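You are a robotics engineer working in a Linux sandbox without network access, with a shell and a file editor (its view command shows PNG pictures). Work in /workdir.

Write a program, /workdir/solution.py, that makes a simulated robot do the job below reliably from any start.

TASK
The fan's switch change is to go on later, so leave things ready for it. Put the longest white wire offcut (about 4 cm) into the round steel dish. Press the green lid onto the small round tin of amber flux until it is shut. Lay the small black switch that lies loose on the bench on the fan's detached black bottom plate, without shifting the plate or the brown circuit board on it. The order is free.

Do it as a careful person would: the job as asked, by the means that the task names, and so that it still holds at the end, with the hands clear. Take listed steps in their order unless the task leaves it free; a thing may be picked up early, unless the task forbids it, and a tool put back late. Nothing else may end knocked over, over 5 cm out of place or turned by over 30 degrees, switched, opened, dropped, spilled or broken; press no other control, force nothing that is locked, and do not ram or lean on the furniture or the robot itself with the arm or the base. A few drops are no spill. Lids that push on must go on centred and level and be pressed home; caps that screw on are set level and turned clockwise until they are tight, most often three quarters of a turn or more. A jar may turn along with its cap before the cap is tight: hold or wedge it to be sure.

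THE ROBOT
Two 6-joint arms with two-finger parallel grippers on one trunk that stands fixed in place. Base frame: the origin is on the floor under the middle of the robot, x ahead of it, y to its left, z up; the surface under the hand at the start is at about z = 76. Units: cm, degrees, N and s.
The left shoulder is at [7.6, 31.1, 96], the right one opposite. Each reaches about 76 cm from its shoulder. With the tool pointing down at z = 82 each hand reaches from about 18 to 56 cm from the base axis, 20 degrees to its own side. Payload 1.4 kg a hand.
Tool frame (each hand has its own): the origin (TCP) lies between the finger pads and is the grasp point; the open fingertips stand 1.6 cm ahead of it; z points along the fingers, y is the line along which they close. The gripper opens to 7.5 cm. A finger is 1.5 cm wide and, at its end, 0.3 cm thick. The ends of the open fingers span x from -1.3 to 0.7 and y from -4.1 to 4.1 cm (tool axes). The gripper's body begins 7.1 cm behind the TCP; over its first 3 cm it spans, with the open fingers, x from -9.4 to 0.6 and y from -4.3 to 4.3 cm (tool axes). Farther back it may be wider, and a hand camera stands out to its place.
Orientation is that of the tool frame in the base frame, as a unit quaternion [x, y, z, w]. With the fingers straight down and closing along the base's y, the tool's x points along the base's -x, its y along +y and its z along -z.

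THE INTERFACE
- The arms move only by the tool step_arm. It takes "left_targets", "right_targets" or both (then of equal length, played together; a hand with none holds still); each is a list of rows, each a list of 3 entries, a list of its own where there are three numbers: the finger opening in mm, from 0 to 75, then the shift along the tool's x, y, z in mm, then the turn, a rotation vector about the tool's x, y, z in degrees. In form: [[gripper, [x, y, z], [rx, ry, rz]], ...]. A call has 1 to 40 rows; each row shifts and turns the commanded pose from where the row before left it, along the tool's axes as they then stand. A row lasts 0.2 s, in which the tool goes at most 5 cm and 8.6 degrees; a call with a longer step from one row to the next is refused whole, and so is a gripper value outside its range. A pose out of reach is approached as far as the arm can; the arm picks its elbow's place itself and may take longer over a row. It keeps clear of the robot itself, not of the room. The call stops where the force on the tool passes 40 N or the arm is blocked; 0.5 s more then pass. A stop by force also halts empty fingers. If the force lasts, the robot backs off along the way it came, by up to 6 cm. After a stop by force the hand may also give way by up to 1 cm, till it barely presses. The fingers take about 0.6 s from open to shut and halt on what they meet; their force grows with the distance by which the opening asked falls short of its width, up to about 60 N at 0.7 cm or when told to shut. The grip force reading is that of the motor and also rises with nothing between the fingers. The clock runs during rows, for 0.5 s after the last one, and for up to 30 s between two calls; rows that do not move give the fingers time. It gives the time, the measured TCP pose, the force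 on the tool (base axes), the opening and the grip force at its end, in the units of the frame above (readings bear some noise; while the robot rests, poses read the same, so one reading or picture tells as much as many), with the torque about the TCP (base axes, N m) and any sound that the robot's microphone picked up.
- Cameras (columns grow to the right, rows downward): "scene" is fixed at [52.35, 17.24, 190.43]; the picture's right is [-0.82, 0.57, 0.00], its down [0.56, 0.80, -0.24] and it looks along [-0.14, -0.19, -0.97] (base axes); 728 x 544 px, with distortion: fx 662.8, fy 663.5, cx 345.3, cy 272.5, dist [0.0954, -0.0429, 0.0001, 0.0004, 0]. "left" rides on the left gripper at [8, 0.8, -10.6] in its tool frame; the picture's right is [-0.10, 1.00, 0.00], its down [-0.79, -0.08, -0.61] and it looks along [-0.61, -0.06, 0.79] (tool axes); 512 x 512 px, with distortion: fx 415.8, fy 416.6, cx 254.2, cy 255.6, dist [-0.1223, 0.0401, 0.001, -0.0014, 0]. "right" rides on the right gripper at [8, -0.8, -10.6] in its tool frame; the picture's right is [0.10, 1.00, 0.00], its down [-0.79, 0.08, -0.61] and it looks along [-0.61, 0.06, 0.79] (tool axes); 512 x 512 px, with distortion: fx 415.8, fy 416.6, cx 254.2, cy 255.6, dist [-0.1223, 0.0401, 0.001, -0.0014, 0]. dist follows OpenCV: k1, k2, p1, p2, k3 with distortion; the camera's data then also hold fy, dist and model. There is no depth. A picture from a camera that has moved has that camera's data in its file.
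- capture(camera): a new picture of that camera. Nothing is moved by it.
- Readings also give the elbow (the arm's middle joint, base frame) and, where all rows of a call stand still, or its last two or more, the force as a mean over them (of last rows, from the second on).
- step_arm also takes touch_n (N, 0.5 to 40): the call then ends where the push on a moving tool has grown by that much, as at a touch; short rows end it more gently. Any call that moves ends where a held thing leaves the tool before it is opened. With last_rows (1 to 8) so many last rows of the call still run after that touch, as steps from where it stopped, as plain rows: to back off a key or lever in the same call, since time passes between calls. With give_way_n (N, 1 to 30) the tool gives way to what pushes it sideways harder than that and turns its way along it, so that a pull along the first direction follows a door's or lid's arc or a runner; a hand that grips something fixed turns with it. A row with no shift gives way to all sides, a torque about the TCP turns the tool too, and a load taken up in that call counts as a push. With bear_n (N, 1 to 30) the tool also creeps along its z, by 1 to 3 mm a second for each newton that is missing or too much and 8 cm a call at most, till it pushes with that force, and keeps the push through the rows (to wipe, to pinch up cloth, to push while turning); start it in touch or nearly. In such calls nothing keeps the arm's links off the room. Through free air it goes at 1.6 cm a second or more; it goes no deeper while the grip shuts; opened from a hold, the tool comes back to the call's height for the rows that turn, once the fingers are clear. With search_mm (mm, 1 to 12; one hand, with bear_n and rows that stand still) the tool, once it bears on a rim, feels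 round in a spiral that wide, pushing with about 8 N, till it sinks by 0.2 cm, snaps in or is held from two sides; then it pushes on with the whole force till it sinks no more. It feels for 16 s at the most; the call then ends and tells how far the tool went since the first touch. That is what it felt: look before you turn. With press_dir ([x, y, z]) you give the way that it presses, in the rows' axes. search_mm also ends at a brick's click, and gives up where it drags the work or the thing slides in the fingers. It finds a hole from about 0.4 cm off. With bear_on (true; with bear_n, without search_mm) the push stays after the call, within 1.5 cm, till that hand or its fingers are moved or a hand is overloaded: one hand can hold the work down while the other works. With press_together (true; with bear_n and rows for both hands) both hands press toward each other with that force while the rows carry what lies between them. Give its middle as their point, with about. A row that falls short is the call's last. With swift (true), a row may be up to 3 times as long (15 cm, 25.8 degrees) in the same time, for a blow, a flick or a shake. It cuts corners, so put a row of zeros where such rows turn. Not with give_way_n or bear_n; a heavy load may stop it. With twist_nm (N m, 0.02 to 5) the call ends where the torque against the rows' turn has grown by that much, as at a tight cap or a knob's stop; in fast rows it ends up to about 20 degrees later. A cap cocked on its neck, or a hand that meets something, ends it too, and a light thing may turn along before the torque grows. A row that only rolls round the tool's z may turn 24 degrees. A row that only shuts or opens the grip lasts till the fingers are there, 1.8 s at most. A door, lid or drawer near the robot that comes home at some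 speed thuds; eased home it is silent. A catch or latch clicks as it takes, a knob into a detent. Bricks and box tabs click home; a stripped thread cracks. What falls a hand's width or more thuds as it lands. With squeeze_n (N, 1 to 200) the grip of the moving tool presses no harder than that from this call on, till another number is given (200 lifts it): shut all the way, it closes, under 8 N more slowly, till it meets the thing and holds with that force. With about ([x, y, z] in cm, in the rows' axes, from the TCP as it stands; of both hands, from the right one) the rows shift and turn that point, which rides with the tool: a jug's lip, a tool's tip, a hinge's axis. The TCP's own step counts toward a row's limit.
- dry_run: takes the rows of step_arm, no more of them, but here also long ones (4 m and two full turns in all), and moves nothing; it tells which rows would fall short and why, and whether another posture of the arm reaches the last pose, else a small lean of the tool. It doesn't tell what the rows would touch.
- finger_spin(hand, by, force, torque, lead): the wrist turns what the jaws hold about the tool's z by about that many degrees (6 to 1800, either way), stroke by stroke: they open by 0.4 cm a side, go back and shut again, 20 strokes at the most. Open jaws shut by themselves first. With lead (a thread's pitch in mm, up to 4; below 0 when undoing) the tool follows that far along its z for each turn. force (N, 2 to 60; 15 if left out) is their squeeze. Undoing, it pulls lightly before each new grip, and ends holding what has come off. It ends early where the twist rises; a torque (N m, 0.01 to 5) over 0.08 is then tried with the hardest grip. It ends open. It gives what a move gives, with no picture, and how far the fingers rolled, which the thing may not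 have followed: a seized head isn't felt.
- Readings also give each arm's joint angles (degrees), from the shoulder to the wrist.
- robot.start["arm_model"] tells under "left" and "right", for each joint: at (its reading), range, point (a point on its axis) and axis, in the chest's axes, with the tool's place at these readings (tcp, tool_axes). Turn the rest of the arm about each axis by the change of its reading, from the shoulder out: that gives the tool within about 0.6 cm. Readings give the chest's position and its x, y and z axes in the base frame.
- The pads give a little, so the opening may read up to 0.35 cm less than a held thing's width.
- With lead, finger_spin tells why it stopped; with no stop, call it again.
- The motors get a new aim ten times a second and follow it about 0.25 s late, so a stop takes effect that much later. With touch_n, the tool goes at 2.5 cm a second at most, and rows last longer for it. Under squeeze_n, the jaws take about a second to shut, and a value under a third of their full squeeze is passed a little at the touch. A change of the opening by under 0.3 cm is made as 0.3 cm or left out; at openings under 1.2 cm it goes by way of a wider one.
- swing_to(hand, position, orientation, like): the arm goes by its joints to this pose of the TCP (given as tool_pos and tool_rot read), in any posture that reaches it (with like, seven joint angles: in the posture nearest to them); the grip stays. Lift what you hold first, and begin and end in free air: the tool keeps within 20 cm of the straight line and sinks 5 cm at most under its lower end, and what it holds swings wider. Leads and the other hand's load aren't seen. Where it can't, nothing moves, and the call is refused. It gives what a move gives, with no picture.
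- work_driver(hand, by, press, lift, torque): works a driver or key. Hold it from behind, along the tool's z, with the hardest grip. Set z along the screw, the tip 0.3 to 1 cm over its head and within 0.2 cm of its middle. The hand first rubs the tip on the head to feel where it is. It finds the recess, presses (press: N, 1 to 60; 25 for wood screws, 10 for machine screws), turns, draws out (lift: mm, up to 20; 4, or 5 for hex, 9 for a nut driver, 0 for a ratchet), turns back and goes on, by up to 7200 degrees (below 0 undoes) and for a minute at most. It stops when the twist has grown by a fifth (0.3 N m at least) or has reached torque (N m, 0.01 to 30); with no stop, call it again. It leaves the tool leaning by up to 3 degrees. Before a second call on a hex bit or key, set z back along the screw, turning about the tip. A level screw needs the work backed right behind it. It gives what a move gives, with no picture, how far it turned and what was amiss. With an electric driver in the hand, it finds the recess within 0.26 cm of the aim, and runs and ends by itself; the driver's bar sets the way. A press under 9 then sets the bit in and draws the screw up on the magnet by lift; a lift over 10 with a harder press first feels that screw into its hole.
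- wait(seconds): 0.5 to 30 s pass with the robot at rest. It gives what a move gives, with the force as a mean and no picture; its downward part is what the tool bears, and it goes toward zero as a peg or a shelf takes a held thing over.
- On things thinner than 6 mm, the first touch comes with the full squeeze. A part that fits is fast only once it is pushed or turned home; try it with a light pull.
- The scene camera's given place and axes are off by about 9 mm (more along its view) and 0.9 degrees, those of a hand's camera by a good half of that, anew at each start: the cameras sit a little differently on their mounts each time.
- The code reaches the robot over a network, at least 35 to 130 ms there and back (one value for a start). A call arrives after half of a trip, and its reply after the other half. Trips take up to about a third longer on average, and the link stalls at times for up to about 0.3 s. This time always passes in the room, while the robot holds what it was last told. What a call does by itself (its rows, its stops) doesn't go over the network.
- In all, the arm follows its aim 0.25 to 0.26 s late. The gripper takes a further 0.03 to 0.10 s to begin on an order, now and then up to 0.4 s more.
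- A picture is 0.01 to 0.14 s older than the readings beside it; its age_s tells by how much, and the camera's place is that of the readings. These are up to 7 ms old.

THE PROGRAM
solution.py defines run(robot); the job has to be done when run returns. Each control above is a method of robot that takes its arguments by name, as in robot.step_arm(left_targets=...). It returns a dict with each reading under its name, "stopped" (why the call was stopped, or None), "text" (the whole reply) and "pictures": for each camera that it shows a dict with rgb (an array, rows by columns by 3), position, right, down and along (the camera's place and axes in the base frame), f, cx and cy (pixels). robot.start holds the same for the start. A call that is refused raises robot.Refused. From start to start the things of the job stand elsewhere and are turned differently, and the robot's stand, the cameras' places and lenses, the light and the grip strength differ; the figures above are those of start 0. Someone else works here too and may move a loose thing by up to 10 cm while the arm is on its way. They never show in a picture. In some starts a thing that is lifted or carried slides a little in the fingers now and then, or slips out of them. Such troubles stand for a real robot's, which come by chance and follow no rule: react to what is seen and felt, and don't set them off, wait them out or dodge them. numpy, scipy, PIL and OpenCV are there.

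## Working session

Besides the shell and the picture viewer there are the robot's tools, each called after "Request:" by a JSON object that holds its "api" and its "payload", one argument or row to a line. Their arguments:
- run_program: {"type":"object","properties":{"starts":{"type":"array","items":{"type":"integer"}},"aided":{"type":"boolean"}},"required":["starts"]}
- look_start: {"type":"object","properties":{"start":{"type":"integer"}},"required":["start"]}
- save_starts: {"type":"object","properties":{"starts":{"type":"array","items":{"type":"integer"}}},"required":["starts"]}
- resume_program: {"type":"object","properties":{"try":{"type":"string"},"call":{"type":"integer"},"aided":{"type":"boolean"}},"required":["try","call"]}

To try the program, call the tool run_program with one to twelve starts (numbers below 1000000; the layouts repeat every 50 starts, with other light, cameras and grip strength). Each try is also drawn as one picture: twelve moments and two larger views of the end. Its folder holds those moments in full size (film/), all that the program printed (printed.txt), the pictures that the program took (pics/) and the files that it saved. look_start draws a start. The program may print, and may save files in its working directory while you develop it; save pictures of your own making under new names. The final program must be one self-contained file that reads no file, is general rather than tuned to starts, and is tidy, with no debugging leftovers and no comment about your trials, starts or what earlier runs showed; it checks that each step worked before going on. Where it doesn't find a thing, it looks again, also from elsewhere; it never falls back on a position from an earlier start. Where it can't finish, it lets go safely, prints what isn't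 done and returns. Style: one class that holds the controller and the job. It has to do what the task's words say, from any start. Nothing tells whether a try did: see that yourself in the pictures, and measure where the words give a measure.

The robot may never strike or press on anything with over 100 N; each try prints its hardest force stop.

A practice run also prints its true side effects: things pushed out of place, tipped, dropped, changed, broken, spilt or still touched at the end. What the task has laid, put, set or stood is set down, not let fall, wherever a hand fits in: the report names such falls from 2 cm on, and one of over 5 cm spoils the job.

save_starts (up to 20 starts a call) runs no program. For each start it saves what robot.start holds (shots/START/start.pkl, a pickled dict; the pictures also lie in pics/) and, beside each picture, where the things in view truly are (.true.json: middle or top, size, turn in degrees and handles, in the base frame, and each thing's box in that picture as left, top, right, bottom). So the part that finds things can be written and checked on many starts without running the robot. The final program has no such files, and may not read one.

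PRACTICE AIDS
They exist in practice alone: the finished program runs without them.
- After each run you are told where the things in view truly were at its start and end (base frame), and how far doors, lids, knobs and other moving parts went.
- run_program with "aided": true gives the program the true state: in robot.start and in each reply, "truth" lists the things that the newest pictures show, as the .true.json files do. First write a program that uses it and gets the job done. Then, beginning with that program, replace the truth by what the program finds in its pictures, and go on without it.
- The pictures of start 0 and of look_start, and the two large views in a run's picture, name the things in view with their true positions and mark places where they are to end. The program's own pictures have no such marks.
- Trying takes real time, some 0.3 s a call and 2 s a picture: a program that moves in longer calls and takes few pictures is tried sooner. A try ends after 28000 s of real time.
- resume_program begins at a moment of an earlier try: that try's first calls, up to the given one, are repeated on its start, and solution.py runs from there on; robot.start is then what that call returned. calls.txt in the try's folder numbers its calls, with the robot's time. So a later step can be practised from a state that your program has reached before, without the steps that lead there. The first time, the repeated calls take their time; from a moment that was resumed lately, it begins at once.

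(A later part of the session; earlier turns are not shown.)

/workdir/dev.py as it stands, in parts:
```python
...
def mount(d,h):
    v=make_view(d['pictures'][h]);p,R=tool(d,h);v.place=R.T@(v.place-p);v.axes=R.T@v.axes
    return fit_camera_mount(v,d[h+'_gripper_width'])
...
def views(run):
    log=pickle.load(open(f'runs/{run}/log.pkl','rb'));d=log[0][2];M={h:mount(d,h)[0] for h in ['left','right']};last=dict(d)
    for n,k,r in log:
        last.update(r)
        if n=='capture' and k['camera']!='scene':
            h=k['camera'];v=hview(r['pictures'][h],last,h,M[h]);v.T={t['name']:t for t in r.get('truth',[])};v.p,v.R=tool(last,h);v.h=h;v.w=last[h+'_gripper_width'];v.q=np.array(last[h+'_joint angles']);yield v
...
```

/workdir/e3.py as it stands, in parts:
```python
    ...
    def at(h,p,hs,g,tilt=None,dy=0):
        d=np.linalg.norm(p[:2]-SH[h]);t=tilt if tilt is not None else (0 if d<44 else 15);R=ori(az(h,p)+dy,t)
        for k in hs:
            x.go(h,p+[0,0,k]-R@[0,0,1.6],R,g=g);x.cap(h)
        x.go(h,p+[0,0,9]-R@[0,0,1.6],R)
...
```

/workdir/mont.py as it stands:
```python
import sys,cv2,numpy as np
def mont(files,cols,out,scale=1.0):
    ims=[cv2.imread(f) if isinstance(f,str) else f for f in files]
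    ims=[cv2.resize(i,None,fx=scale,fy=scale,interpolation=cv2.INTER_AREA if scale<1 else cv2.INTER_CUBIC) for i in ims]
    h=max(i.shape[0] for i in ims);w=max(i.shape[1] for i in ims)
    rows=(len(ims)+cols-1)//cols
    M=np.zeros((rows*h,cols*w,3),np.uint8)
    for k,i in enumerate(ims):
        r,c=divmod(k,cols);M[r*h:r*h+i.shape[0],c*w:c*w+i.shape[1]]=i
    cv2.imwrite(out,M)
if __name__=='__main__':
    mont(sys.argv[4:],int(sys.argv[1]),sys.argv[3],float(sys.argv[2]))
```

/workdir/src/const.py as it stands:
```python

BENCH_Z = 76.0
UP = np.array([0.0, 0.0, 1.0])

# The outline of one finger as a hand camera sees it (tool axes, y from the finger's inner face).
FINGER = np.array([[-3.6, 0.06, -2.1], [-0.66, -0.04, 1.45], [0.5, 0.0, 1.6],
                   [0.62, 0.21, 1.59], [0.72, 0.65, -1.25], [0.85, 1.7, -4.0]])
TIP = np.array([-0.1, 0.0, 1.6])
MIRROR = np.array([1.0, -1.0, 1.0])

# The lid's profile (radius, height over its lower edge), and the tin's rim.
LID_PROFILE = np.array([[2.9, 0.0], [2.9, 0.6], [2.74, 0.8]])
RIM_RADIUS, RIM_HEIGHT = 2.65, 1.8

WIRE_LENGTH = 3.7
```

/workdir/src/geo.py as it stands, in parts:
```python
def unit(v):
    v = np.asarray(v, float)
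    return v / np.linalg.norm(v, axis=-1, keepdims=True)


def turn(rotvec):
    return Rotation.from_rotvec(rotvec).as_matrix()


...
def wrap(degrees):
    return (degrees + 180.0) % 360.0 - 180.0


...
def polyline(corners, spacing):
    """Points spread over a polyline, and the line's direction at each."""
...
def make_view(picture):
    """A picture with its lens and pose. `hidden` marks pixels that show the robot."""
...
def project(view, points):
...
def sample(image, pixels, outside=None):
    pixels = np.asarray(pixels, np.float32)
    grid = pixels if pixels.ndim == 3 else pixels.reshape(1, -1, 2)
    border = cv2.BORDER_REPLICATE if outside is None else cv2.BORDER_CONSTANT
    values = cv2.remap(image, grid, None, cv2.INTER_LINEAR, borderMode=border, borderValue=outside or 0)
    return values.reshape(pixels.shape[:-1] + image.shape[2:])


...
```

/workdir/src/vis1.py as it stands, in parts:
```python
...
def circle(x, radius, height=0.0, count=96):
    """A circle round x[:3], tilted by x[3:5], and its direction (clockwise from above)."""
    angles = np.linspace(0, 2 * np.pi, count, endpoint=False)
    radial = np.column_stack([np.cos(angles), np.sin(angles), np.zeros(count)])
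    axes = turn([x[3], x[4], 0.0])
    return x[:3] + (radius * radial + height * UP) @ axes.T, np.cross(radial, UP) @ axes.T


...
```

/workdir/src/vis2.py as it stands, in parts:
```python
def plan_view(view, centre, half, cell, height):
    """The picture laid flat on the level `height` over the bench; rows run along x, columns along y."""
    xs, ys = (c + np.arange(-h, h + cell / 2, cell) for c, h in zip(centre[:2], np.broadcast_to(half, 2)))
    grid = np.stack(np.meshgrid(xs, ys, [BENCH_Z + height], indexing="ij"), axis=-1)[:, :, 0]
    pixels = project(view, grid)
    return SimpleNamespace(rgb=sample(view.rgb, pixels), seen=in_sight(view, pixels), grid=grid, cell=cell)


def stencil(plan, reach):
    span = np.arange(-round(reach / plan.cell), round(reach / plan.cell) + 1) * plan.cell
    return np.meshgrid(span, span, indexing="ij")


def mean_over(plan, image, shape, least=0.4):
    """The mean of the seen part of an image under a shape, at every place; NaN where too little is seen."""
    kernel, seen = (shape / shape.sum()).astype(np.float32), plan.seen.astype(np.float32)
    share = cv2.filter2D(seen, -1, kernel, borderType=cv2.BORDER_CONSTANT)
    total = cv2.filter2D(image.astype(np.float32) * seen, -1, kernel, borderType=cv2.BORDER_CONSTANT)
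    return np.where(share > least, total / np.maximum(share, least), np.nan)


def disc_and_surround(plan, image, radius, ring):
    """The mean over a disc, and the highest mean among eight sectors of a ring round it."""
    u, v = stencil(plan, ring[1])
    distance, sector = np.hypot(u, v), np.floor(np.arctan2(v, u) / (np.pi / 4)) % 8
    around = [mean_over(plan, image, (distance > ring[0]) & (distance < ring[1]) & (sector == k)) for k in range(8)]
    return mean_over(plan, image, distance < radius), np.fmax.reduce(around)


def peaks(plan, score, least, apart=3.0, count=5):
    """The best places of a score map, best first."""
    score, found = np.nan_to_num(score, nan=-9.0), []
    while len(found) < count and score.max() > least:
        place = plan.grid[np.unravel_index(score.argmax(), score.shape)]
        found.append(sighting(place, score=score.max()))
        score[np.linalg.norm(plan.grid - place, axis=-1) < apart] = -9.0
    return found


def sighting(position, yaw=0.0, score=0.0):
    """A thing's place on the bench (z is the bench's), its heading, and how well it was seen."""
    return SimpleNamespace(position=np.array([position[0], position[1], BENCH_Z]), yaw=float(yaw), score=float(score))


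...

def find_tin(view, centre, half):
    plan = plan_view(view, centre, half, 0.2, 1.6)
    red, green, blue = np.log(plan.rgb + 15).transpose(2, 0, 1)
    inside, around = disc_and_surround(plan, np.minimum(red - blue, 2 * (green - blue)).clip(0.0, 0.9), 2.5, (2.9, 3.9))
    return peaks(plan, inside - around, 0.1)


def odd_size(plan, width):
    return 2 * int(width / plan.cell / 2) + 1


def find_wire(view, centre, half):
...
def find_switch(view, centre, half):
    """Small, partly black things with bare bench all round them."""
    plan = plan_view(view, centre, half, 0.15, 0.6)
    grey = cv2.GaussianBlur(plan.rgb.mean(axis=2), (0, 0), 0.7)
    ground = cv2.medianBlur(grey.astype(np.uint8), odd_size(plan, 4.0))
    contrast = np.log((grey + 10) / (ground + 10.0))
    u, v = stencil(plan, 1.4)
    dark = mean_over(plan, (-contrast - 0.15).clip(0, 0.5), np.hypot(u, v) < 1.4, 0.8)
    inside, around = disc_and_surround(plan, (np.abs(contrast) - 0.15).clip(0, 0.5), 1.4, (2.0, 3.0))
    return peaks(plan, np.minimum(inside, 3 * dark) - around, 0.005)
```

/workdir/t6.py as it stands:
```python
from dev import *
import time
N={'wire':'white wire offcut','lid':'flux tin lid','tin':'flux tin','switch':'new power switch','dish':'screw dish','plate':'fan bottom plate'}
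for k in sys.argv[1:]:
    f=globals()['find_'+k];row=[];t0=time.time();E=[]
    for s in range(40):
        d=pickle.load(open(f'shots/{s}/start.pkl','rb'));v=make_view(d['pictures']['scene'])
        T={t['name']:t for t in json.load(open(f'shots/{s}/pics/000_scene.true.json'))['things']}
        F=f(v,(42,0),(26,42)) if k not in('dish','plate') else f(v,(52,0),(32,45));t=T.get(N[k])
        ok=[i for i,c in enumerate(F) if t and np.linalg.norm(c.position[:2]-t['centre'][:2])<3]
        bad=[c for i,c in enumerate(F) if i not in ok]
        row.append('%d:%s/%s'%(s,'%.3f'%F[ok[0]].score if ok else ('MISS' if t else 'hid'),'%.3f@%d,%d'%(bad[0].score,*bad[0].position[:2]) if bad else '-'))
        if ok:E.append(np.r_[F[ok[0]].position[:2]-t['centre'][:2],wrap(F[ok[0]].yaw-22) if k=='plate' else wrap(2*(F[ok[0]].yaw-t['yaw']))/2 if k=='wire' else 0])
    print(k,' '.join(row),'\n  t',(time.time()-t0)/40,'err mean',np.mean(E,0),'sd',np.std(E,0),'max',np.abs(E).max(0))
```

```bash
cd /workdir && sed -i 's/\[:2\])<3\]/[:2])<4.5]/' t6.py && python3 - <<'E'
import re
s=open('src/vis2.py').read()
s=s.replace('''np.minimum(red - blue, 2 * (green - blue)).clip(0.0, 0.9), 2.5, (2.9, 3.9))
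    return peaks(plan, inside - around, 0.1)''','''np.minimum(red - blue, 2 * (green - blue)).clip(0.0, 0.9), 2.5, (2.9, 3.9))
    return peaks(plan, inside - 1.5 * np.maximum(around, 0.0), 0.08)''')
s=s.replace("np.minimum(inside, 3 * dark) - around, 0.005)","np.minimum(inside, 3 * dark).clip(0, 0.15) - 4 * around, 0.005)")
s+='''

def outline_score(plan, image, points, normals):
    """At every place: how clearly an image brightens along the normals of an outline laid there."""
    slope = np.stack([cv2.Sobel(image, cv2.CV_32F, 0, 1), cv2.Sobel(image, cv2.CV_32F, 1, 0)], axis=-1) / 8
    slope *= (plan.seen / (np.linalg.norm(slope, axis=-1) + 0.05))[..., None]
    cells = np.round(points[:, :2] / plan.cell).astype(int)
    pad = np.abs(cells).max()
    kernel = np.zeros((2 * pad + 1, 2 * pad + 1, 2), np.float32)
    np.add.at(kernel, tuple((cells + pad).T), normals[:, :2] / len(points))
    return sum(cv2.filter2D(slope[..., k], -1, kernel[..., k], borderType=cv2.BORDER_CONSTANT) for k in (0, 1))


def find_dish(view, centre, half):
    """Round rims of the dish's size with a darker wall inside."""
    plan = plan_view(view, centre, np.add(half, DISH_RADIUS), 0.2, DISH_HEIGHT)
    image = cv2.GaussianBlur(np.log(plan.rgb.mean(axis=2) + 10), (0, 0), 1.5)
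    rim = circle(np.zeros(5), DISH_RADIUS - 0.15)[0]
    return peaks(plan, outline_score(plan, image, rim, unit(rim)), 0.15, apart=8.0)


def placed(points, x):
    """Points of a model that stands at x[:3] and heads x[3] degrees."""
    return x[:3] + np.asarray(points, float) @ turn(np.radians(x[3]) * UP).T


def find_plate(view, centre, half):
    """The black plate by its outline; the brown board on it tells which way round it lies."""
    plan = plan_view(view, centre, np.add(half, 11.0), 0.3, PLATE_OUTLINE[0, 2])
    image = cv2.GaussianBlur(np.log(plan.rgb.mean(axis=2) + 10), (0, 0), 1.2)
    points, tangents = polyline(PLATE_OUTLINE, 0.3)
    found = []
    for yaw in range(0, 360, 4):
        pose = np.array([0, 0, 0, yaw])
        score = outline_score(plan, image, placed(points, pose), placed(np.cross(tangents, UP), pose))
        for seen in peaks(plan, score, 0.15, count=1):
            marks = [sample(view.rgb, project(view, placed(polyline(line, 0.2)[0], np.r_[seen.position, yaw])))
                     for line in (BOARD_LINE, HOUSING_LINE)]
            brown, black = (np.median(np.log((rgb[:, 0] + 10) / (rgb[:, 1] + 10))) for rgb in marks)
            found.append(sighting(seen.position, yaw, seen.score + np.clip(brown - black, -0.15, 0.15)))
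    return sorted(found, key=lambda seen: -seen.score)[:1]
'''
open('src/vis2.py','w').write(s)
E
cat >> src/const.py <<'E'
DISH_RADIUS, DISH_HEIGHT = 7.4, 4.1

# The bottom plate in its own axes (z over the bench): its outline where the fan and the board leave
# it free, a line along the board, a line across the raised housing, and the housing's clear patch.
PLATE_OUTLINE = np.array([[9.8, -3.0, 1.2], [9.9, 0.0, 1.2], [9.65, 4.0, 1.2], [9.05, 8.1, 1.2], [4.5, 9.55, 1.2],
                          [0.0, 10.15, 1.2], [-4.5, 9.6, 1.2], [-9.1, 8.15, 1.2], [-9.85, 4.0, 1.2],
                          [-10.15, 0.0, 1.2], [-9.7, -4.0, 1.2], [-8.7, -7.0, 1.2]])
BOARD_LINE = np.array([[2.0, -4.2, 4.2], [-4.0, -9.0, 4.2]])
HOUSING_LINE = np.array([[-3.5, -3.0, 3.7], [-3.5, 6.0, 3.7]])
CLEAR_PATCH = np.array([-3.3, 4.6, 3.7])
E
python3 t6.py tin switch dish plate
```

```text
tin 0:0.759/- 1:0.136/- 2:0.549/0.116@17,26 3:0.593/- 4:0.829/0.266@28,-35 5:0.357/- 6:0.405/0.353@23,-29 7:0.232/- 8:0.561/0.216@18,-8 9:0.732/- 10:0.833/0.153@55,-39 11:0.635/0.089@19,-27 12:0.258/- 13:0.655/- 14:0.486/- 15:0.839/- 16:0.742/- 17:0.800/- 18:0.786/- 19:0.745/- 20:MISS/0.098@16,-12 21:MISS/0.281@24,-34 22:0.217/- 23:0.611/0.177@16,-28 24:0.793/- 25:0.614/- 26:0.305/- 27:0.546/- 28:0.685/0.469@28,-37 29:0.737/0.084@19,-5 30:0.481/- 31:0.817/0.167@16,-5 32:0.171/0.160@23,-33 33:0.755/- 34:0.152/0.430@28,-42 35:0.768/0.480@22,-27 36:0.673/- 37:0.652/0.081@53,-42 38:0.625/- 39:0.161/- 
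  t 0.10095229744911194 err mean [ 0.12 -0.09  0.  ] sd [1.2  1.51 0.  ] max [3.6 3.5 0. ]
switch 0:0.097/0.113@16,-36 1:0.150/0.095@29,2 2:0.074/0.035@62,-41 3:MISS/0.150@43,36 4:0.070/0.114@16,-38 5:0.116/0.121@36,41 6:0.103/0.044@16,-39 7:0.122/0.128@42,-7 8:0.150/0.089@67,-10 9:MISS/0.064@50,-28 10:0.064/0.062@26,-21 11:0.094/0.121@16,26 12:0.075/0.040@24,-3 13:0.103/0.146@67,-16 14:0.150/0.087@18,-3 15:0.125/0.130@22,6 16:0.113/0.074@63,-13 17:0.116/0.124@17,-15 18:0.087/0.072@17,14 19:0.105/0.141@24,10 20:0.150/0.104@65,-11 21:0.150/0.088@48,-27 22:0.082/0.149@17,22 23:MISS/0.146@17,0 24:0.083/0.096@27,-27 25:0.140/0.147@17,0 26:MISS/0.136@47,-40 27:0.066/0.057@20,0 28:0.095/0.096@55,22 29:0.150/0.146@18,-15 30:0.055/0.081@65,-18 31:0.058/0.148@23,9 32:0.078/0.051@19,23 33:0.141/0.086@18,12 34:0.150/0.043@44,-25 35:0.150/0.066@24,3 36:0.130/0.150@23,8 37:MISS/0.123@17,-16 38:0.128/0.101@62,-15 39:0.134/0.150@24,-14 
  t 0.20088520646095276 err mean [ 0.02 -0.34  0.  ] sd [1.2  1.59 0.  ] max [2.7  3.55 0.  ]
dish 0:0.652/0.368@58,-9 1:0.558/0.369@56,-7 2:0.273/0.351@62,-6 3:0.419/0.386@26,39 4:0.375/0.363@79,-45 5:0.567/0.348@59,-6 6:0.627/0.347@56,-3 7:0.477/0.342@57,-11 8:0.449/0.287@14,0 9:0.596/0.375@62,-7 10:0.566/0.339@57,0 11:0.664/0.358@58,-9 12:0.609/0.363@61,-6 13:0.594/0.345@62,-13 14:0.680/0.362@62,-9 15:0.609/0.357@65,-6 16:0.602/0.366@62,-6 17:0.630/0.334@21,5 18:0.642/0.377@54,-9 19:0.643/0.368@20,7 20:0.398/0.294@60,-8 21:0.603/0.362@56,-9 22:0.601/0.362@31,10 23:0.642/0.379@55,-5 24:0.535/0.364@61,-13 25:0.443/0.343@61,-7 26:0.554/0.380@56,-8 27:0.630/0.373@65,-5 28:0.581/0.358@57,-9 29:0.463/0.343@58,-5 30:0.469/0.377@63,-6 31:0.567/0.369@19,6 32:0.568/0.350@56,-7 33:0.661/0.351@57,-7 34:0.426/0.314@60,-11 35:0.572/0.339@56,0 36:0.637/0.429@20,2 37:0.501/0.359@61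,-1 38:0.538/0.373@55,-12 39:0.624/0.359@57,-4 
  t 0.07849640846252441 err mean [ 0.11 -0.02  0.  ] sd [1.09 1.36 0.  ] max [3.2 3.6 0. ]
plate 0:0.924/- 1:0.979/- 2:0.879/- 3:0.918/- 4:0.779/- 5:0.971/- 6:0.979/- 7:0.951/- 8:0.868/- 9:0.991/- 10:0.986/- 11:0.890/- 12:0.952/- 13:0.856/- 14:0.926/- 15:0.928/- 16:0.959/- 17:0.953/- 18:0.934/- 19:0.952/- 20:0.854/- 21:1.002/- 22:0.952/- 23:0.907/- 24:0.920/- 25:0.864/- 26:0.992/- 27:0.929/- 28:0.817/- 29:0.943/- 30:0.889/- 31:0.919/- 32:0.967/- 33:0.987/- 34:1.009/- 35:0.990/- 36:0.923/- 37:0.924/- 38:0.987/- 39:0.941/- 
  t 1.5220532357692718 err mean [ 0.13  0.27 -0.3 ] sd [1.18 1.41 1.98] max [2.9 3.9 2. ]
```

```bash
cd /workdir && cat > t7.py <<'E'
from dev import *
N={'wire':'white wire offcut','lid':'flux tin lid','tin':'flux tin','switch':'new power switch','dish':'screw dish','plate':'fan bottom plate'}
out=[]
for k,S,half in [('tin',[1,7,20,21,22,32,34,39],30),('dish',[2,3,4,8,20,25,34,30],75),('switch',[3,9,23,26,37,4,30,31],22),('switch',[2,10,12,22,27,32,11,0],22)]:
    for s in S:
        d=pickle.load(open(f'shots/{s}/start.pkl','rb'));im=d['pictures']['scene']['rgb'][...,::-1].copy()
        b={t['name']:t for t in json.load(open(f'shots/{s}/pics/000_scene.true.json'))['things']}[N[k]]['box']
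        c=cv2.resize(cv2.getRectSubPix(im,(2*half,2*half),((b[0]+b[2])/2,(b[1]+b[3])/2)),(200,200),interpolation=cv2.INTER_CUBIC)
        cv2.putText(c,str(s),(2,14),0,.5,(0,255,255));out.append(c)
mont(out,8,'v/a.png')
E
python3 t7.py
```

```text
Traceback (most recent call last):
  File "/workdir/t7.py", line 7, in <module>
    b={t['name']:t for t in json.load(open(f'shots/{s}/pics/000_scene.true.json'))['things']}[N[k]]['box']
      ~~~~~~~~~~~~~~~~~~~~~~~~~~~~~~~~~~~~~~~~~~~~~~~~~~~~~~~~~~~~~~~~~~~~~~~~~~~~~~~~~~~~~~~~~~~~~^^^^^^^
KeyError: 'box'
```

View /workdir/v/a.png

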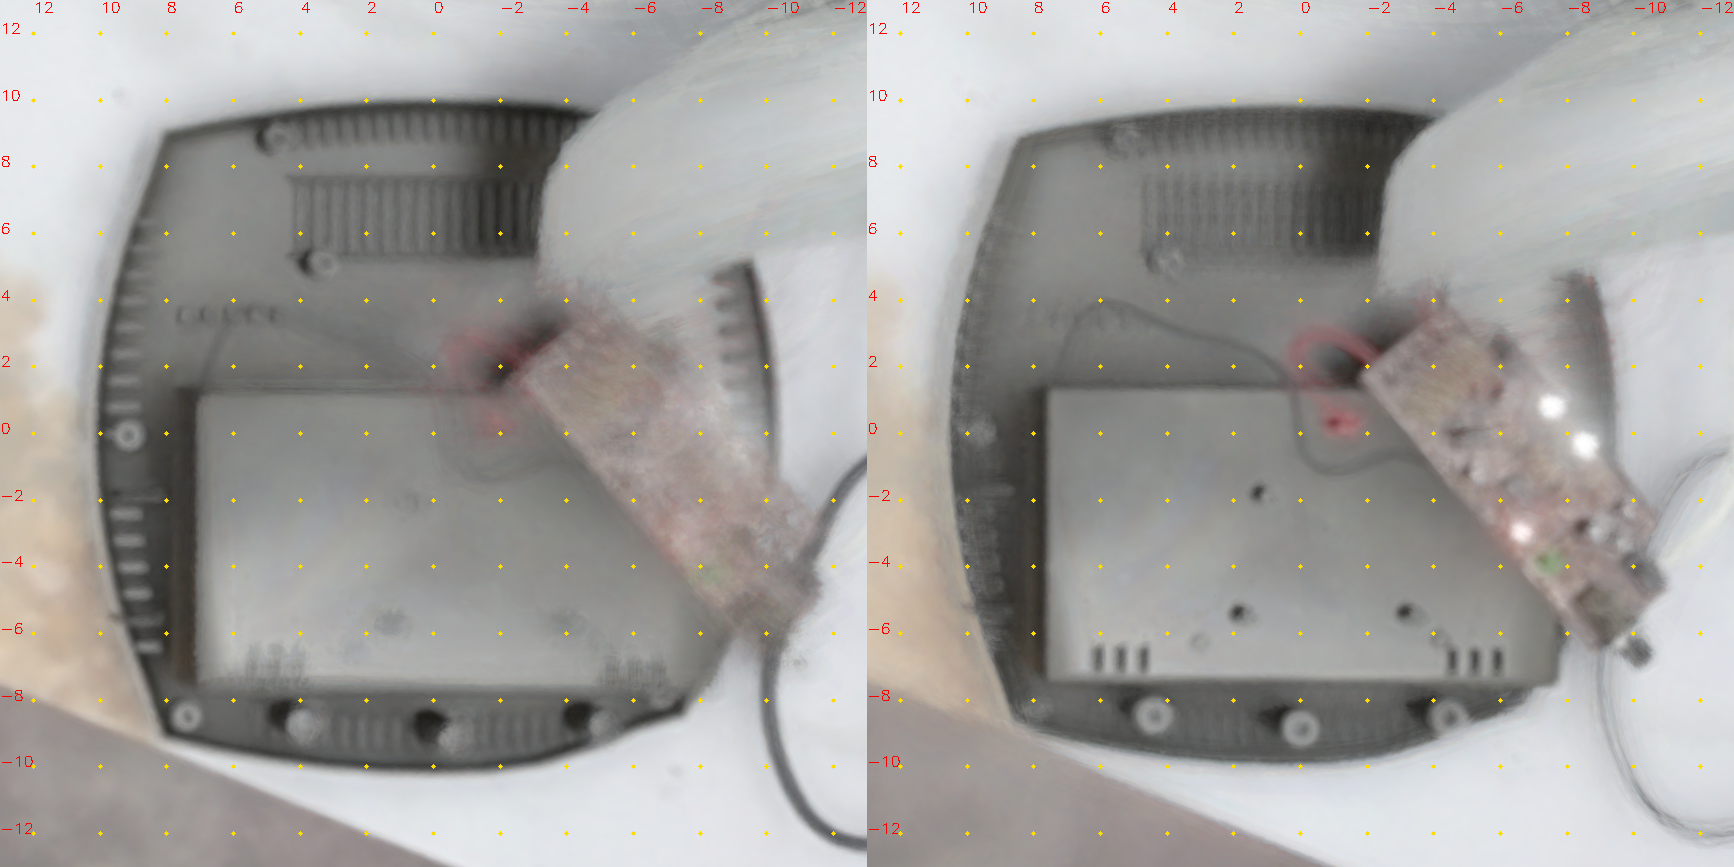

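```bash
cd /workdir && rm -f v/*.png && python3 - <<'E'
s=open('t7.py').read()
s=s.replace("[N[k]]['box']","[N[k]];u=project(make_view(d['pictures']['scene']),np.array(b['centre']));b=b.get('box',[*u,*u])")
open('t7.py','w').write(s)
E
python3 t7.py
```

```text
(no output)
```

View /workdir/v/a.png

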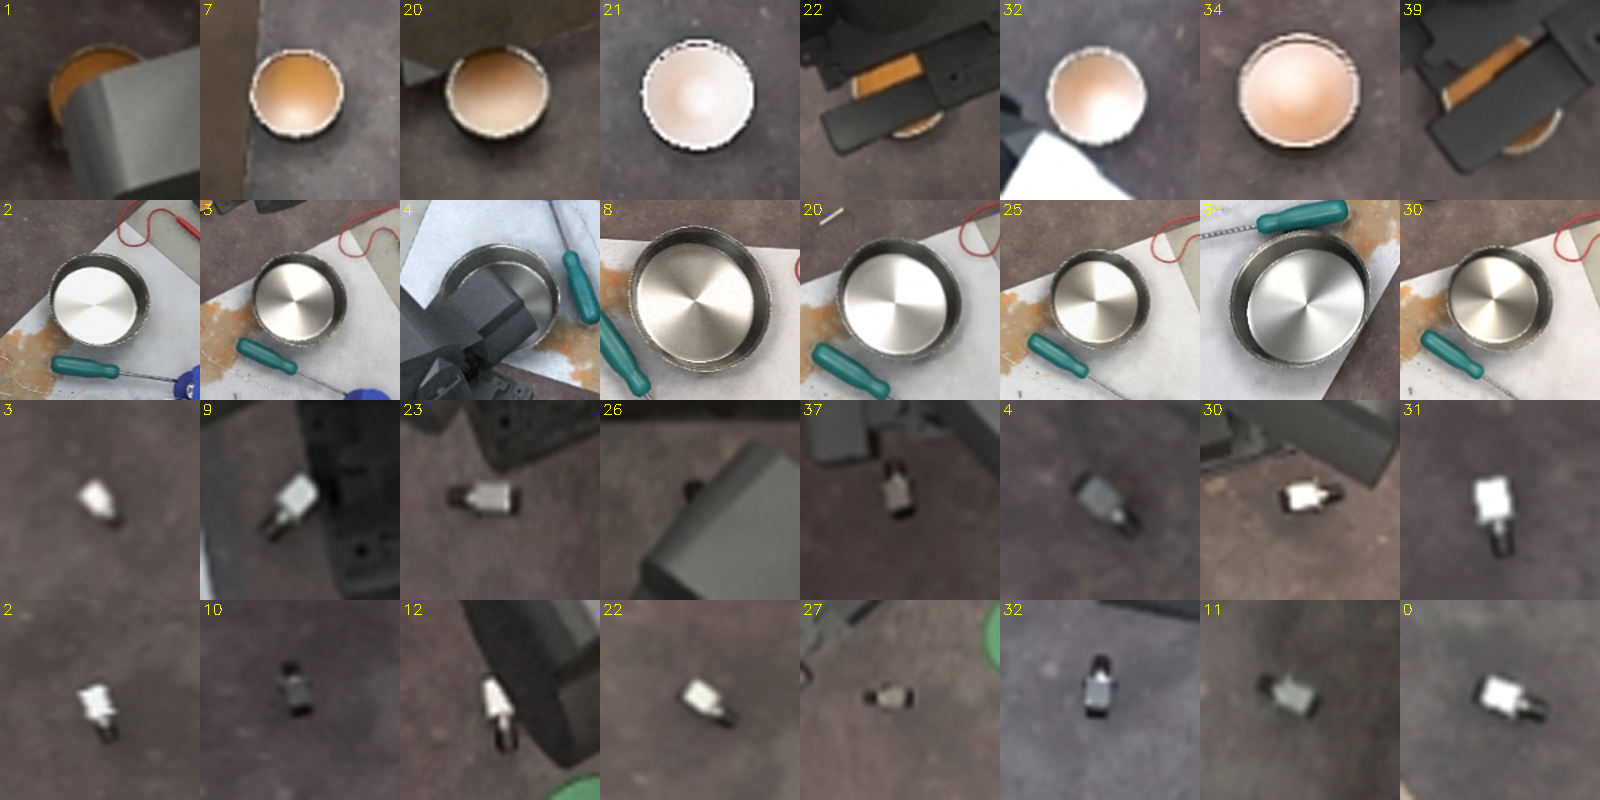

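```bash
cd /workdir && python3 - <<'E'
s=open('src/vis2.py').read()
s=s[:s.index('\n\ndef outline_score')]
a=s.index('def find_tin');b=s.index('def odd_size')
s=s[:a]+'''def find_tin(view, centre, half):
    """Round, amber things of the tin's size; glare can wash the amber out."""
    plan = plan_view(view, centre, np.add(half, 3.0), 0.2, RIM_HEIGHT)
    red, green, blue = np.log(plan.rgb + 15).transpose(2, 0, 1)
    inside, around = disc_and_surround(plan, np.minimum(red - blue, 2 * (green - blue)).clip(0.0, 0.6), 2.4, (2.9, 3.9))
    warm = disc_and_surround(plan, red - green, 2.4, (2.9, 3.9))[0] > 0.0
    rim = circle(np.zeros(5), RIM_RADIUS)[0]
    return peaks(plan, warm * (outline_score(plan, edge_field(plan, 0.08), rim, rim) + 0.5 * (inside - around)), 0.4)


'''+s[b:]
s=s.replace('''    dark = mean_over(plan, (-contrast - 0.15).clip(0, 0.5), np.hypot(u, v) < 1.4, 0.8)
''','').replace('''    u, v = stencil(plan, 1.4)
''','').replace("np.minimum(inside, 3 * dark).clip(0, 0.15) - 4 * around, 0.005)","inside.clip(0, 0.15) + 0.01 * inside - 4 * around, 0.01, count=8)")
a=s.index('def peaks')
s=s[:a]+'''def edge_field(plan, faint, blur=0.8):
    """Each cell's edge direction as a doubled angle, so that it doesn't matter which side is brighter."""
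    image = cv2.GaussianBlur(np.log(plan.rgb + 10), (0, 0), blur)
    gx, gy = cv2.Sobel(image, cv2.CV_32F, 0, 1) / 8, cv2.Sobel(image, cv2.CV_32F, 1, 0) / 8
    weight = plan.seen / ((gx * gx + gy * gy).mean(axis=2) + faint ** 2)
    return [(part.mean(axis=2) * weight).astype(np.float32) for part in (gx * gx - gy * gy, 2 * gx * gy)]


def outline_score(plan, field, points, normals):
    """At every place: how well the edges follow an outline laid there (1 at best)."""
    cells = np.round(points[:, :2] / plan.cell).astype(int)
    pad, doubled = np.abs(cells).max(), 2 * np.arctan2(normals[:, 1], normals[:, 0])
    score = 0.0
    for part, weights in zip(field, (np.cos(doubled), np.sin(doubled))):
        kernel = np.zeros((2 * pad + 1, 2 * pad + 1), np.float32)
        np.add.at(kernel, tuple((cells + pad).T), weights / len(points))
        score = score + cv2.filter2D(part, -1, kernel, borderType=cv2.BORDER_CONSTANT)
    return score


'''+s[a:]
s+='''

def placed(points, x):
    """Points of a model that stands at x[:3] and heads x[3] degrees."""
    return x[:3] + np.asarray(points, float) @ turn(np.radians(x[3]) * UP).T


def switch_outline(view, place, yaw):
    """The switch's edges as this camera sees them on the level of `place`, from there, and their normals."""
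    points, tangents = [], []
    for part in SWITCH_PARTS:
        corners = placed(part @ turn([0.0, np.radians(SWITCH_DIP), 0.0]).T, np.r_[place, yaw])
        flat = view.place + (corners - view.place) * ((place[2] - view.place[2]) / (corners[:, 2:] - view.place[2]))
        hull = cv2.convexHull((flat - place)[:, :2].astype(np.float32))[:, 0]
        line = polyline(np.vstack([hull, hull[:1]]), 0.08)
        points.append(line[0])
        tangents.append(line[1])
    return np.vstack(points), np.vstack(tangents)[:, ::-1] * [1, -1]


def match_switch(view, place, level=0.0):
    """The switch's place and the heading of its button, from close by; `level` is what it lies on."""
    plan = plan_view(view, place, 3.6, 0.045, level + SWITCH_MIDDLE)
    field, middle = edge_field(plan, 0.025, 1.0), np.r_[place[:2], BENCH_Z + level + SWITCH_MIDDLE]
    found = [sighting(place)]
    for yaw in range(-180, 180, 5):
        for seen in peaks(plan, outline_score(plan, field, *switch_outline(view, middle, yaw)), 0.0, count=1):
            found.append(sighting(seen.position, yaw, seen.score))
    return max(found, key=lambda seen: seen.score)


def find_dish(view, centre, half):
    """Round rims of the dish's size."""
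    plan = plan_view(view, centre, np.add(half, DISH_RADIUS), 0.2, DISH_HEIGHT)
    rim = circle(np.zeros(5), DISH_RADIUS)[0]
    return peaks(plan, outline_score(plan, edge_field(plan, 0.04), rim, rim), 0.3, apart=8.0)


def find_plate(view, centre, half):
    """The black plate by its outline; the brown board on it tells which way round it lies."""
    plan = plan_view(view, centre, np.add(half, 11.0), 0.3, PLATE_OUTLINE[0, 2])
    field, (points, tangents) = edge_field(plan, 0.12), polyline(PLATE_OUTLINE, 0.3)
    found = []
    for yaw in range(-180, 180, 3):
        pose = np.array([0, 0, 0, yaw])
        score = outline_score(plan, field, placed(points, pose), placed(np.cross(tangents, UP), pose))
        for seen in peaks(plan, score, 0.35, count=1):
            marks = [sample(view.rgb, project(view, placed(polyline(line, 0.2)[0], np.r_[seen.position, yaw])))
                     for line in (BOARD_LINE, HOUSING_LINE)]
            brown, black = (np.median(np.log((rgb[:, 0] + 10) / (rgb[:, 1] + 10))) for rgb in marks)
            found.append(sighting(seen.position, yaw, seen.score + np.clip(brown - black, -0.15, 0.15)))
    return sorted(found, key=lambda seen: -seen.score)[:1]
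'''
open('src/vis2.py','w').write(s)
E
cat >> src/const.py <<'E'

# The switch in its own axes (x toward the button): body, bright top, flange and button. It rests on its button.
SWITCH_PARTS = [np.array([[x, y, z] for x in (-0.8, 0.72) for y in (-0.52, 0.52) for z in (-0.55, 0.55)]),
                np.array([[x, y, 0.6] for x in (-0.55, 0.72) for y in (-0.5, 0.5)]),
                np.array([[x, y, 0.6] for x in (0.72, 0.82) for y in (-0.7, 0.7)]),
                np.array([[x, 0.32 * np.cos(a), 0.1 + 0.32 * np.sin(a)] for x in (1.25, 2.1) for a in np.arange(8) * np.pi / 4])]
SWITCH_DIP, SWITCH_MIDDLE = 16.0, 0.7
E
sed -i 's/f(v,(42,0),(26,42))/f(v,(39,0),(20,38))/' t6.py; python3 t6.py tin dish plate
cat > t8.py <<'E'
from dev import *
import time
out=[]
for s in [2,15,23,38]:
    for v in views(f'007_start{s}'):
        t=v.T.get('new power switch')
        if t is None or v.h!='right': continue
        c=np.array(t['centre']);u=project(v,c).astype(int)
        if u.min()<40 or u.max()>460 or np.linalg.norm(c[:2]-v.p[:2])>12: continue
        t0=time.time();F=find_switch(v,v.p,10);m=match_switch(v,F[0].position) if F else match_switch(v,c)
        print(s,'h %.1f'%(v.p[2]-77.6),[('%.3f'%f.score,np.round(f.position[:2]-c[:2],1).tolist()) for f in F[:3]],m.position[:2]-c[:2],wrap(m.yaw-t['yaw']),'%.2f'%m.score,'bg %.2f'%match_switch(v,c+[0,-6,0]).score,'%.1fs'%(time.time()-t0))
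        mid=m.position+[0,0,.7];P=switch_outline(v,mid,m.yaw)[0];U=project(v,mid+np.c_[P,np.zeros(len(P))]);u=project(v,mid)
        im=cv2.resize(cv2.getRectSubPix(v.rgb[...,::-1].astype(np.uint8),(90,90),tuple(u.astype(float))),None,fx=4,fy=4,interpolation=cv2.INTER_CUBIC);im=(255*(im/255)**.7).astype(np.uint8)
        for q in U:cv2.circle(im,tuple(((q-u+45)*4).astype(int).tolist()),1,(0,0,255),-1)
        out.append(im)
mont(out,5,'v/c.png')
E
python3 t8.py
```

```text
tin 0:1.059/0.484@30,-35 1:MISS/- 2:0.976/0.476@50,36 3:0.835/0.521@21,2 4:0.998/- 5:0.946/- 6:0.967/- 7:0.867/0.486@52,33 8:1.025/0.504@50,34 9:1.022/0.430@26,-37 10:1.018/0.435@29,-26 11:0.904/0.438@52,35 12:0.526/- 13:0.905/0.463@51,29 14:0.718/0.487@50,33 15:1.020/0.523@55,36 16:0.984/0.496@50,35 17:1.059/0.483@28,-34 18:1.042/0.475@25,-36 19:1.046/0.494@56,36 20:0.768/0.486@25,-36 21:0.944/0.509@50,35 22:MISS/0.453@27,-34 23:0.740/- 24:1.018/- 25:0.929/0.469@26,-35 26:0.632/- 27:0.774/- 28:1.017/0.631@28,-37 29:1.043/0.474@29,-31 30:0.928/0.446@51,36 31:1.087/0.486@32,-29 32:0.855/- 33:1.069/- 34:0.924/0.532@54,31 35:1.005/0.404@36,-37 36:0.975/0.432@33,-35 37:0.994/0.431@27,-29 38:1.037/0.507@49,33 39:MISS/0.463@28,-31 
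  t 0.18282458782196045 err mean [0.14 0.   0.  ] sd [1.22 1.39 0.  ] max [3.6 3.7 0. ]
dish 0:0.811/0.376@58,-9 1:0.689/0.356@56,-8 2:0.839/0.409@60,-29 3:0.742/0.413@62,-25 4:0.561/0.375@59,-7 5:0.801/0.419@63,-12 6:0.820/0.368@55,-3 7:0.696/0.444@60,-32 8:0.677/0.370@57,-10 9:0.772/0.378@57,-10 10:0.667/0.392@25,-15 11:0.801/0.327@57,-10 12:0.699/0.372@56,-11 13:0.803/0.468@61,41 14:0.802/0.368@55,-12 15:0.793/0.369@61,-11 16:0.797/0.389@41,-31 17:0.656/0.376@58,-11 18:0.816/0.365@54,-9 19:0.686/0.381@62,-11 20:0.703/0.360@59,46 21:0.798/0.391@57,-11 22:0.769/0.386@57,-11 23:0.808/0.376@28,-34 24:0.661/0.360@61,-14 25:0.764/0.346@55,-10 26:0.789/0.369@55,-8 27:0.668/0.404@60,-7 28:0.726/0.450@20,-35 29:0.598/0.372@23,-13 30:0.762/0.372@62,-6 31:0.726/0.373@62,-5 32:0.820/0.387@55,-10 33:0.775/0.372@58,-11 34:0.808/0.400@61,-15 35:0.730/0.383@58,-4 36:0.685/0.372@62,-8 37:0.692/0.398@57,-5 38:0.759/0.359@54,-12 39:0.739/0.386@24,-8 
  t 0.08036407232284545 err mean [0.1  0.09 0.  ] sd [1.08 1.39 0.  ] max [3.2 3.4 0. ]
plate 0:0.866/- 1:0.963/- 2:0.884/- 3:0.963/- 4:MISS/0.736@31,-50 5:0.963/- 6:0.944/- 7:0.968/- 8:0.851/- 9:1.008/- 10:0.992/- 11:0.835/- 12:0.958/- 13:0.808/- 14:0.906/- 15:0.953/- 16:0.950/- 17:0.953/- 18:0.885/- 19:0.981/- 20:0.871/- 21:1.038/- 22:0.928/- 23:0.870/- 24:0.888/- 25:0.849/- 26:1.005/- 27:0.957/- 28:0.769/- 29:0.926/- 30:0.887/- 31:0.919/- 32:0.931/- 33:1.012/- 34:1.028/- 35:0.998/- 36:0.937/- 37:0.935/- 38:0.969/- 39:0.965/- 
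  t 1.630235642194748 err mean [ 0.07  0.21 -0.38] sd [1.19 1.43 1.21] max [2.9 3.9 2. ]
2 h 9.3 [('0.152', [0.5, -0.2]), ('0.024', [8.0, 4.2]), ('0.015', [7.7, -1.7])] [0.1  0.21] -1.0 0.48 bg 0.12 0.7s
2 h 4.5 [('0.146', [0.4, -0.2]), ('0.037', [7.9, 3.7]), ('0.028', [7.9, 9.1])] [-0.    0.24] -1.0 0.44 bg 0.12 0.7s
2 h 2.7 [('0.135', [0.4, -0.3]), ('0.032', [7.9, 3.5]), ('0.026', [7.6, -1.6])] [-0.04  0.24] -1.0 0.44 bg 0.14 0.7s
15 h 9.0 [('0.152', [-1.2, -0.9]), ('0.107', [-1.2, 9.9]), ('0.010', [8.5, 4.6])] [-0.4  -0.58] -3.0 0.65 bg 0.14 0.7s
15 h 4.2 [('0.147', [0.1, 1.4]), ('0.143', [2.2, 17.1])] [-0.04  0.36] 32.0 0.50 bg 0.02 0.7s
23 h 9.1 [('0.153', [9.9, 7.9]), ('0.152', [9.6, -2.4]), ('0.152', [9.4, 3.4])] [ 8.98 11.31] -22.0 0.32 bg 0.12 0.7s
23 h 8.8 [('0.152', [0.3, 1.1])] [-0.06  1.13] -80.0 0.33 bg 0.14 0.7s
23 h 4.3 [('0.126', [0.3, 0.7]), ('0.037', [-17.0, 7.6]), ('0.025', [-2.1, 2.6])] [-0.79 -0.91] 95.0 0.26 bg 0.08 0.7s
23 h 2.2 [('0.075', [-2.2, 1.7]), ('0.016', [-12.1, 8.6])] [-5.03  1.59] 175.0 0.21 bg 0.07 0.7s
38 h 9.2 [('0.153', [10.1, -6.8]), ('0.152', [9.3, -2.7]), ('0.151', [0.2, 0.4])] [ 7.67 -5.99] 26.0 0.25 bg 0.13 0.7s
38 h 4.4 [('0.153', [9.9, -7.9]), ('0.151', [-0.1, -0.1]), ('0.132', [9.9, 9.7])] [ 7.13 -9.98] 26.0 0.24 bg 0.13 0.7s
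38 h 2.7 [('0.152', [9.3, -9.4]), ('0.115', [0.1, -0.4]), ('0.031', [4.5, 4.7])] [  6.96 -10.04] 26.0 0.23 bg 0.14 0.7s
```

View /workdir/v/c.png

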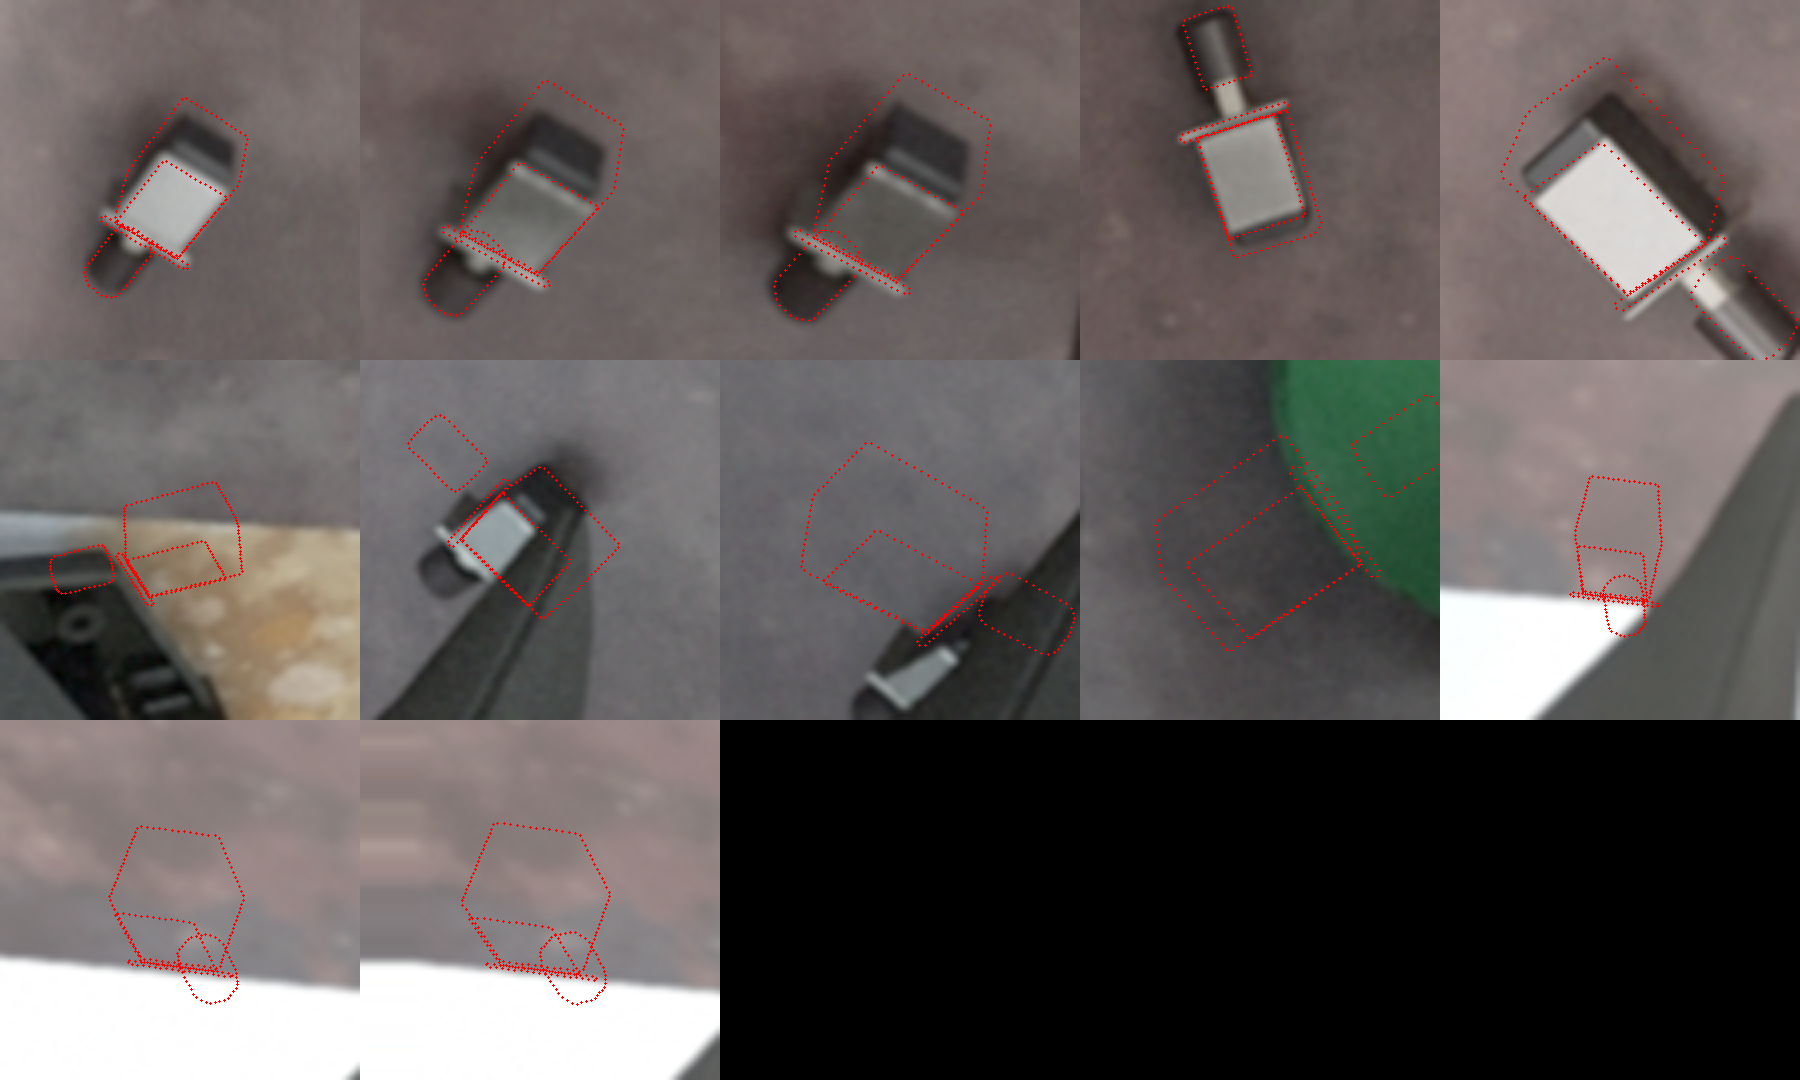

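```bash
cd /workdir && cat > t9.py <<'E'
from dev import *
import dev
D=[]
for s in [2,15,23,38]:
    for i,v in enumerate([v for v in views(f'007_start{s}') if v.h=='right'][:3]):
        t=v.T.get('new power switch')
        if t is None or t['tilt']!=16: continue
        c=np.array(t['centre']);u=project(v,c)
        if u.min()<40 or u.max()>460: continue
        pl=plan_view(v,c,3.4,.03,.7);D.append((v,c,t['yaw'],pl,edge_field(pl,.02,1.2)))
def model(p):
    bx,by,bz0,bz1,tx0,tx1,ty,tz,fx,fy,fz,ux0,ux1,ur,uz=p
    return [np.array([[x,y,z] for x in (bx,tx1) for y in (-by,by) for z in (bz0,bz1)]),np.array([[x,y,tz] for x in (tx0,tx1) for y in (-ty,ty)]),np.array([[x,y,fz] for x in (fx-.05,fx+.05) for y in (-fy,fy)]),np.array([[x,ur*np.cos(a),uz+ur*np.sin(a)] for x in (ux0,ux1) for a in np.arange(8)*np.pi/4])]
def sc(p):
    dev.SWITCH_PARTS[:]=model(p)
    return np.array([outline_score(pl,f,*switch_outline(v,c,y)).max() for v,c,y,pl,f in D])
p=np.array([-.8,.5,-.38,.38,-.55,.72,.5,.42,.78,.7,.6,1.25,2.1,.32,0]);b=sc(p).mean();print(len(D),b)
for st in (.08,.04,.04,.02):
    for i in range(len(p)):
        if i in(8,9,10):continue
        for d in (st,-st):
            q=p.copy();q[i]+=d;c=sc(q).mean()
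            if c>b+.001:p,b=q,c;break
print(p,sc(p))
E
python3 t9.py
```

```text
8 0.5659127
[-0.68  0.48 -0.34  0.46 -0.47  0.7   0.5   0.42  0.78  0.7   0.6   1.41  2.1   0.4   0.  ] [0.62 0.66 0.63 0.69 0.71 0.65 0.65 0.61]
```

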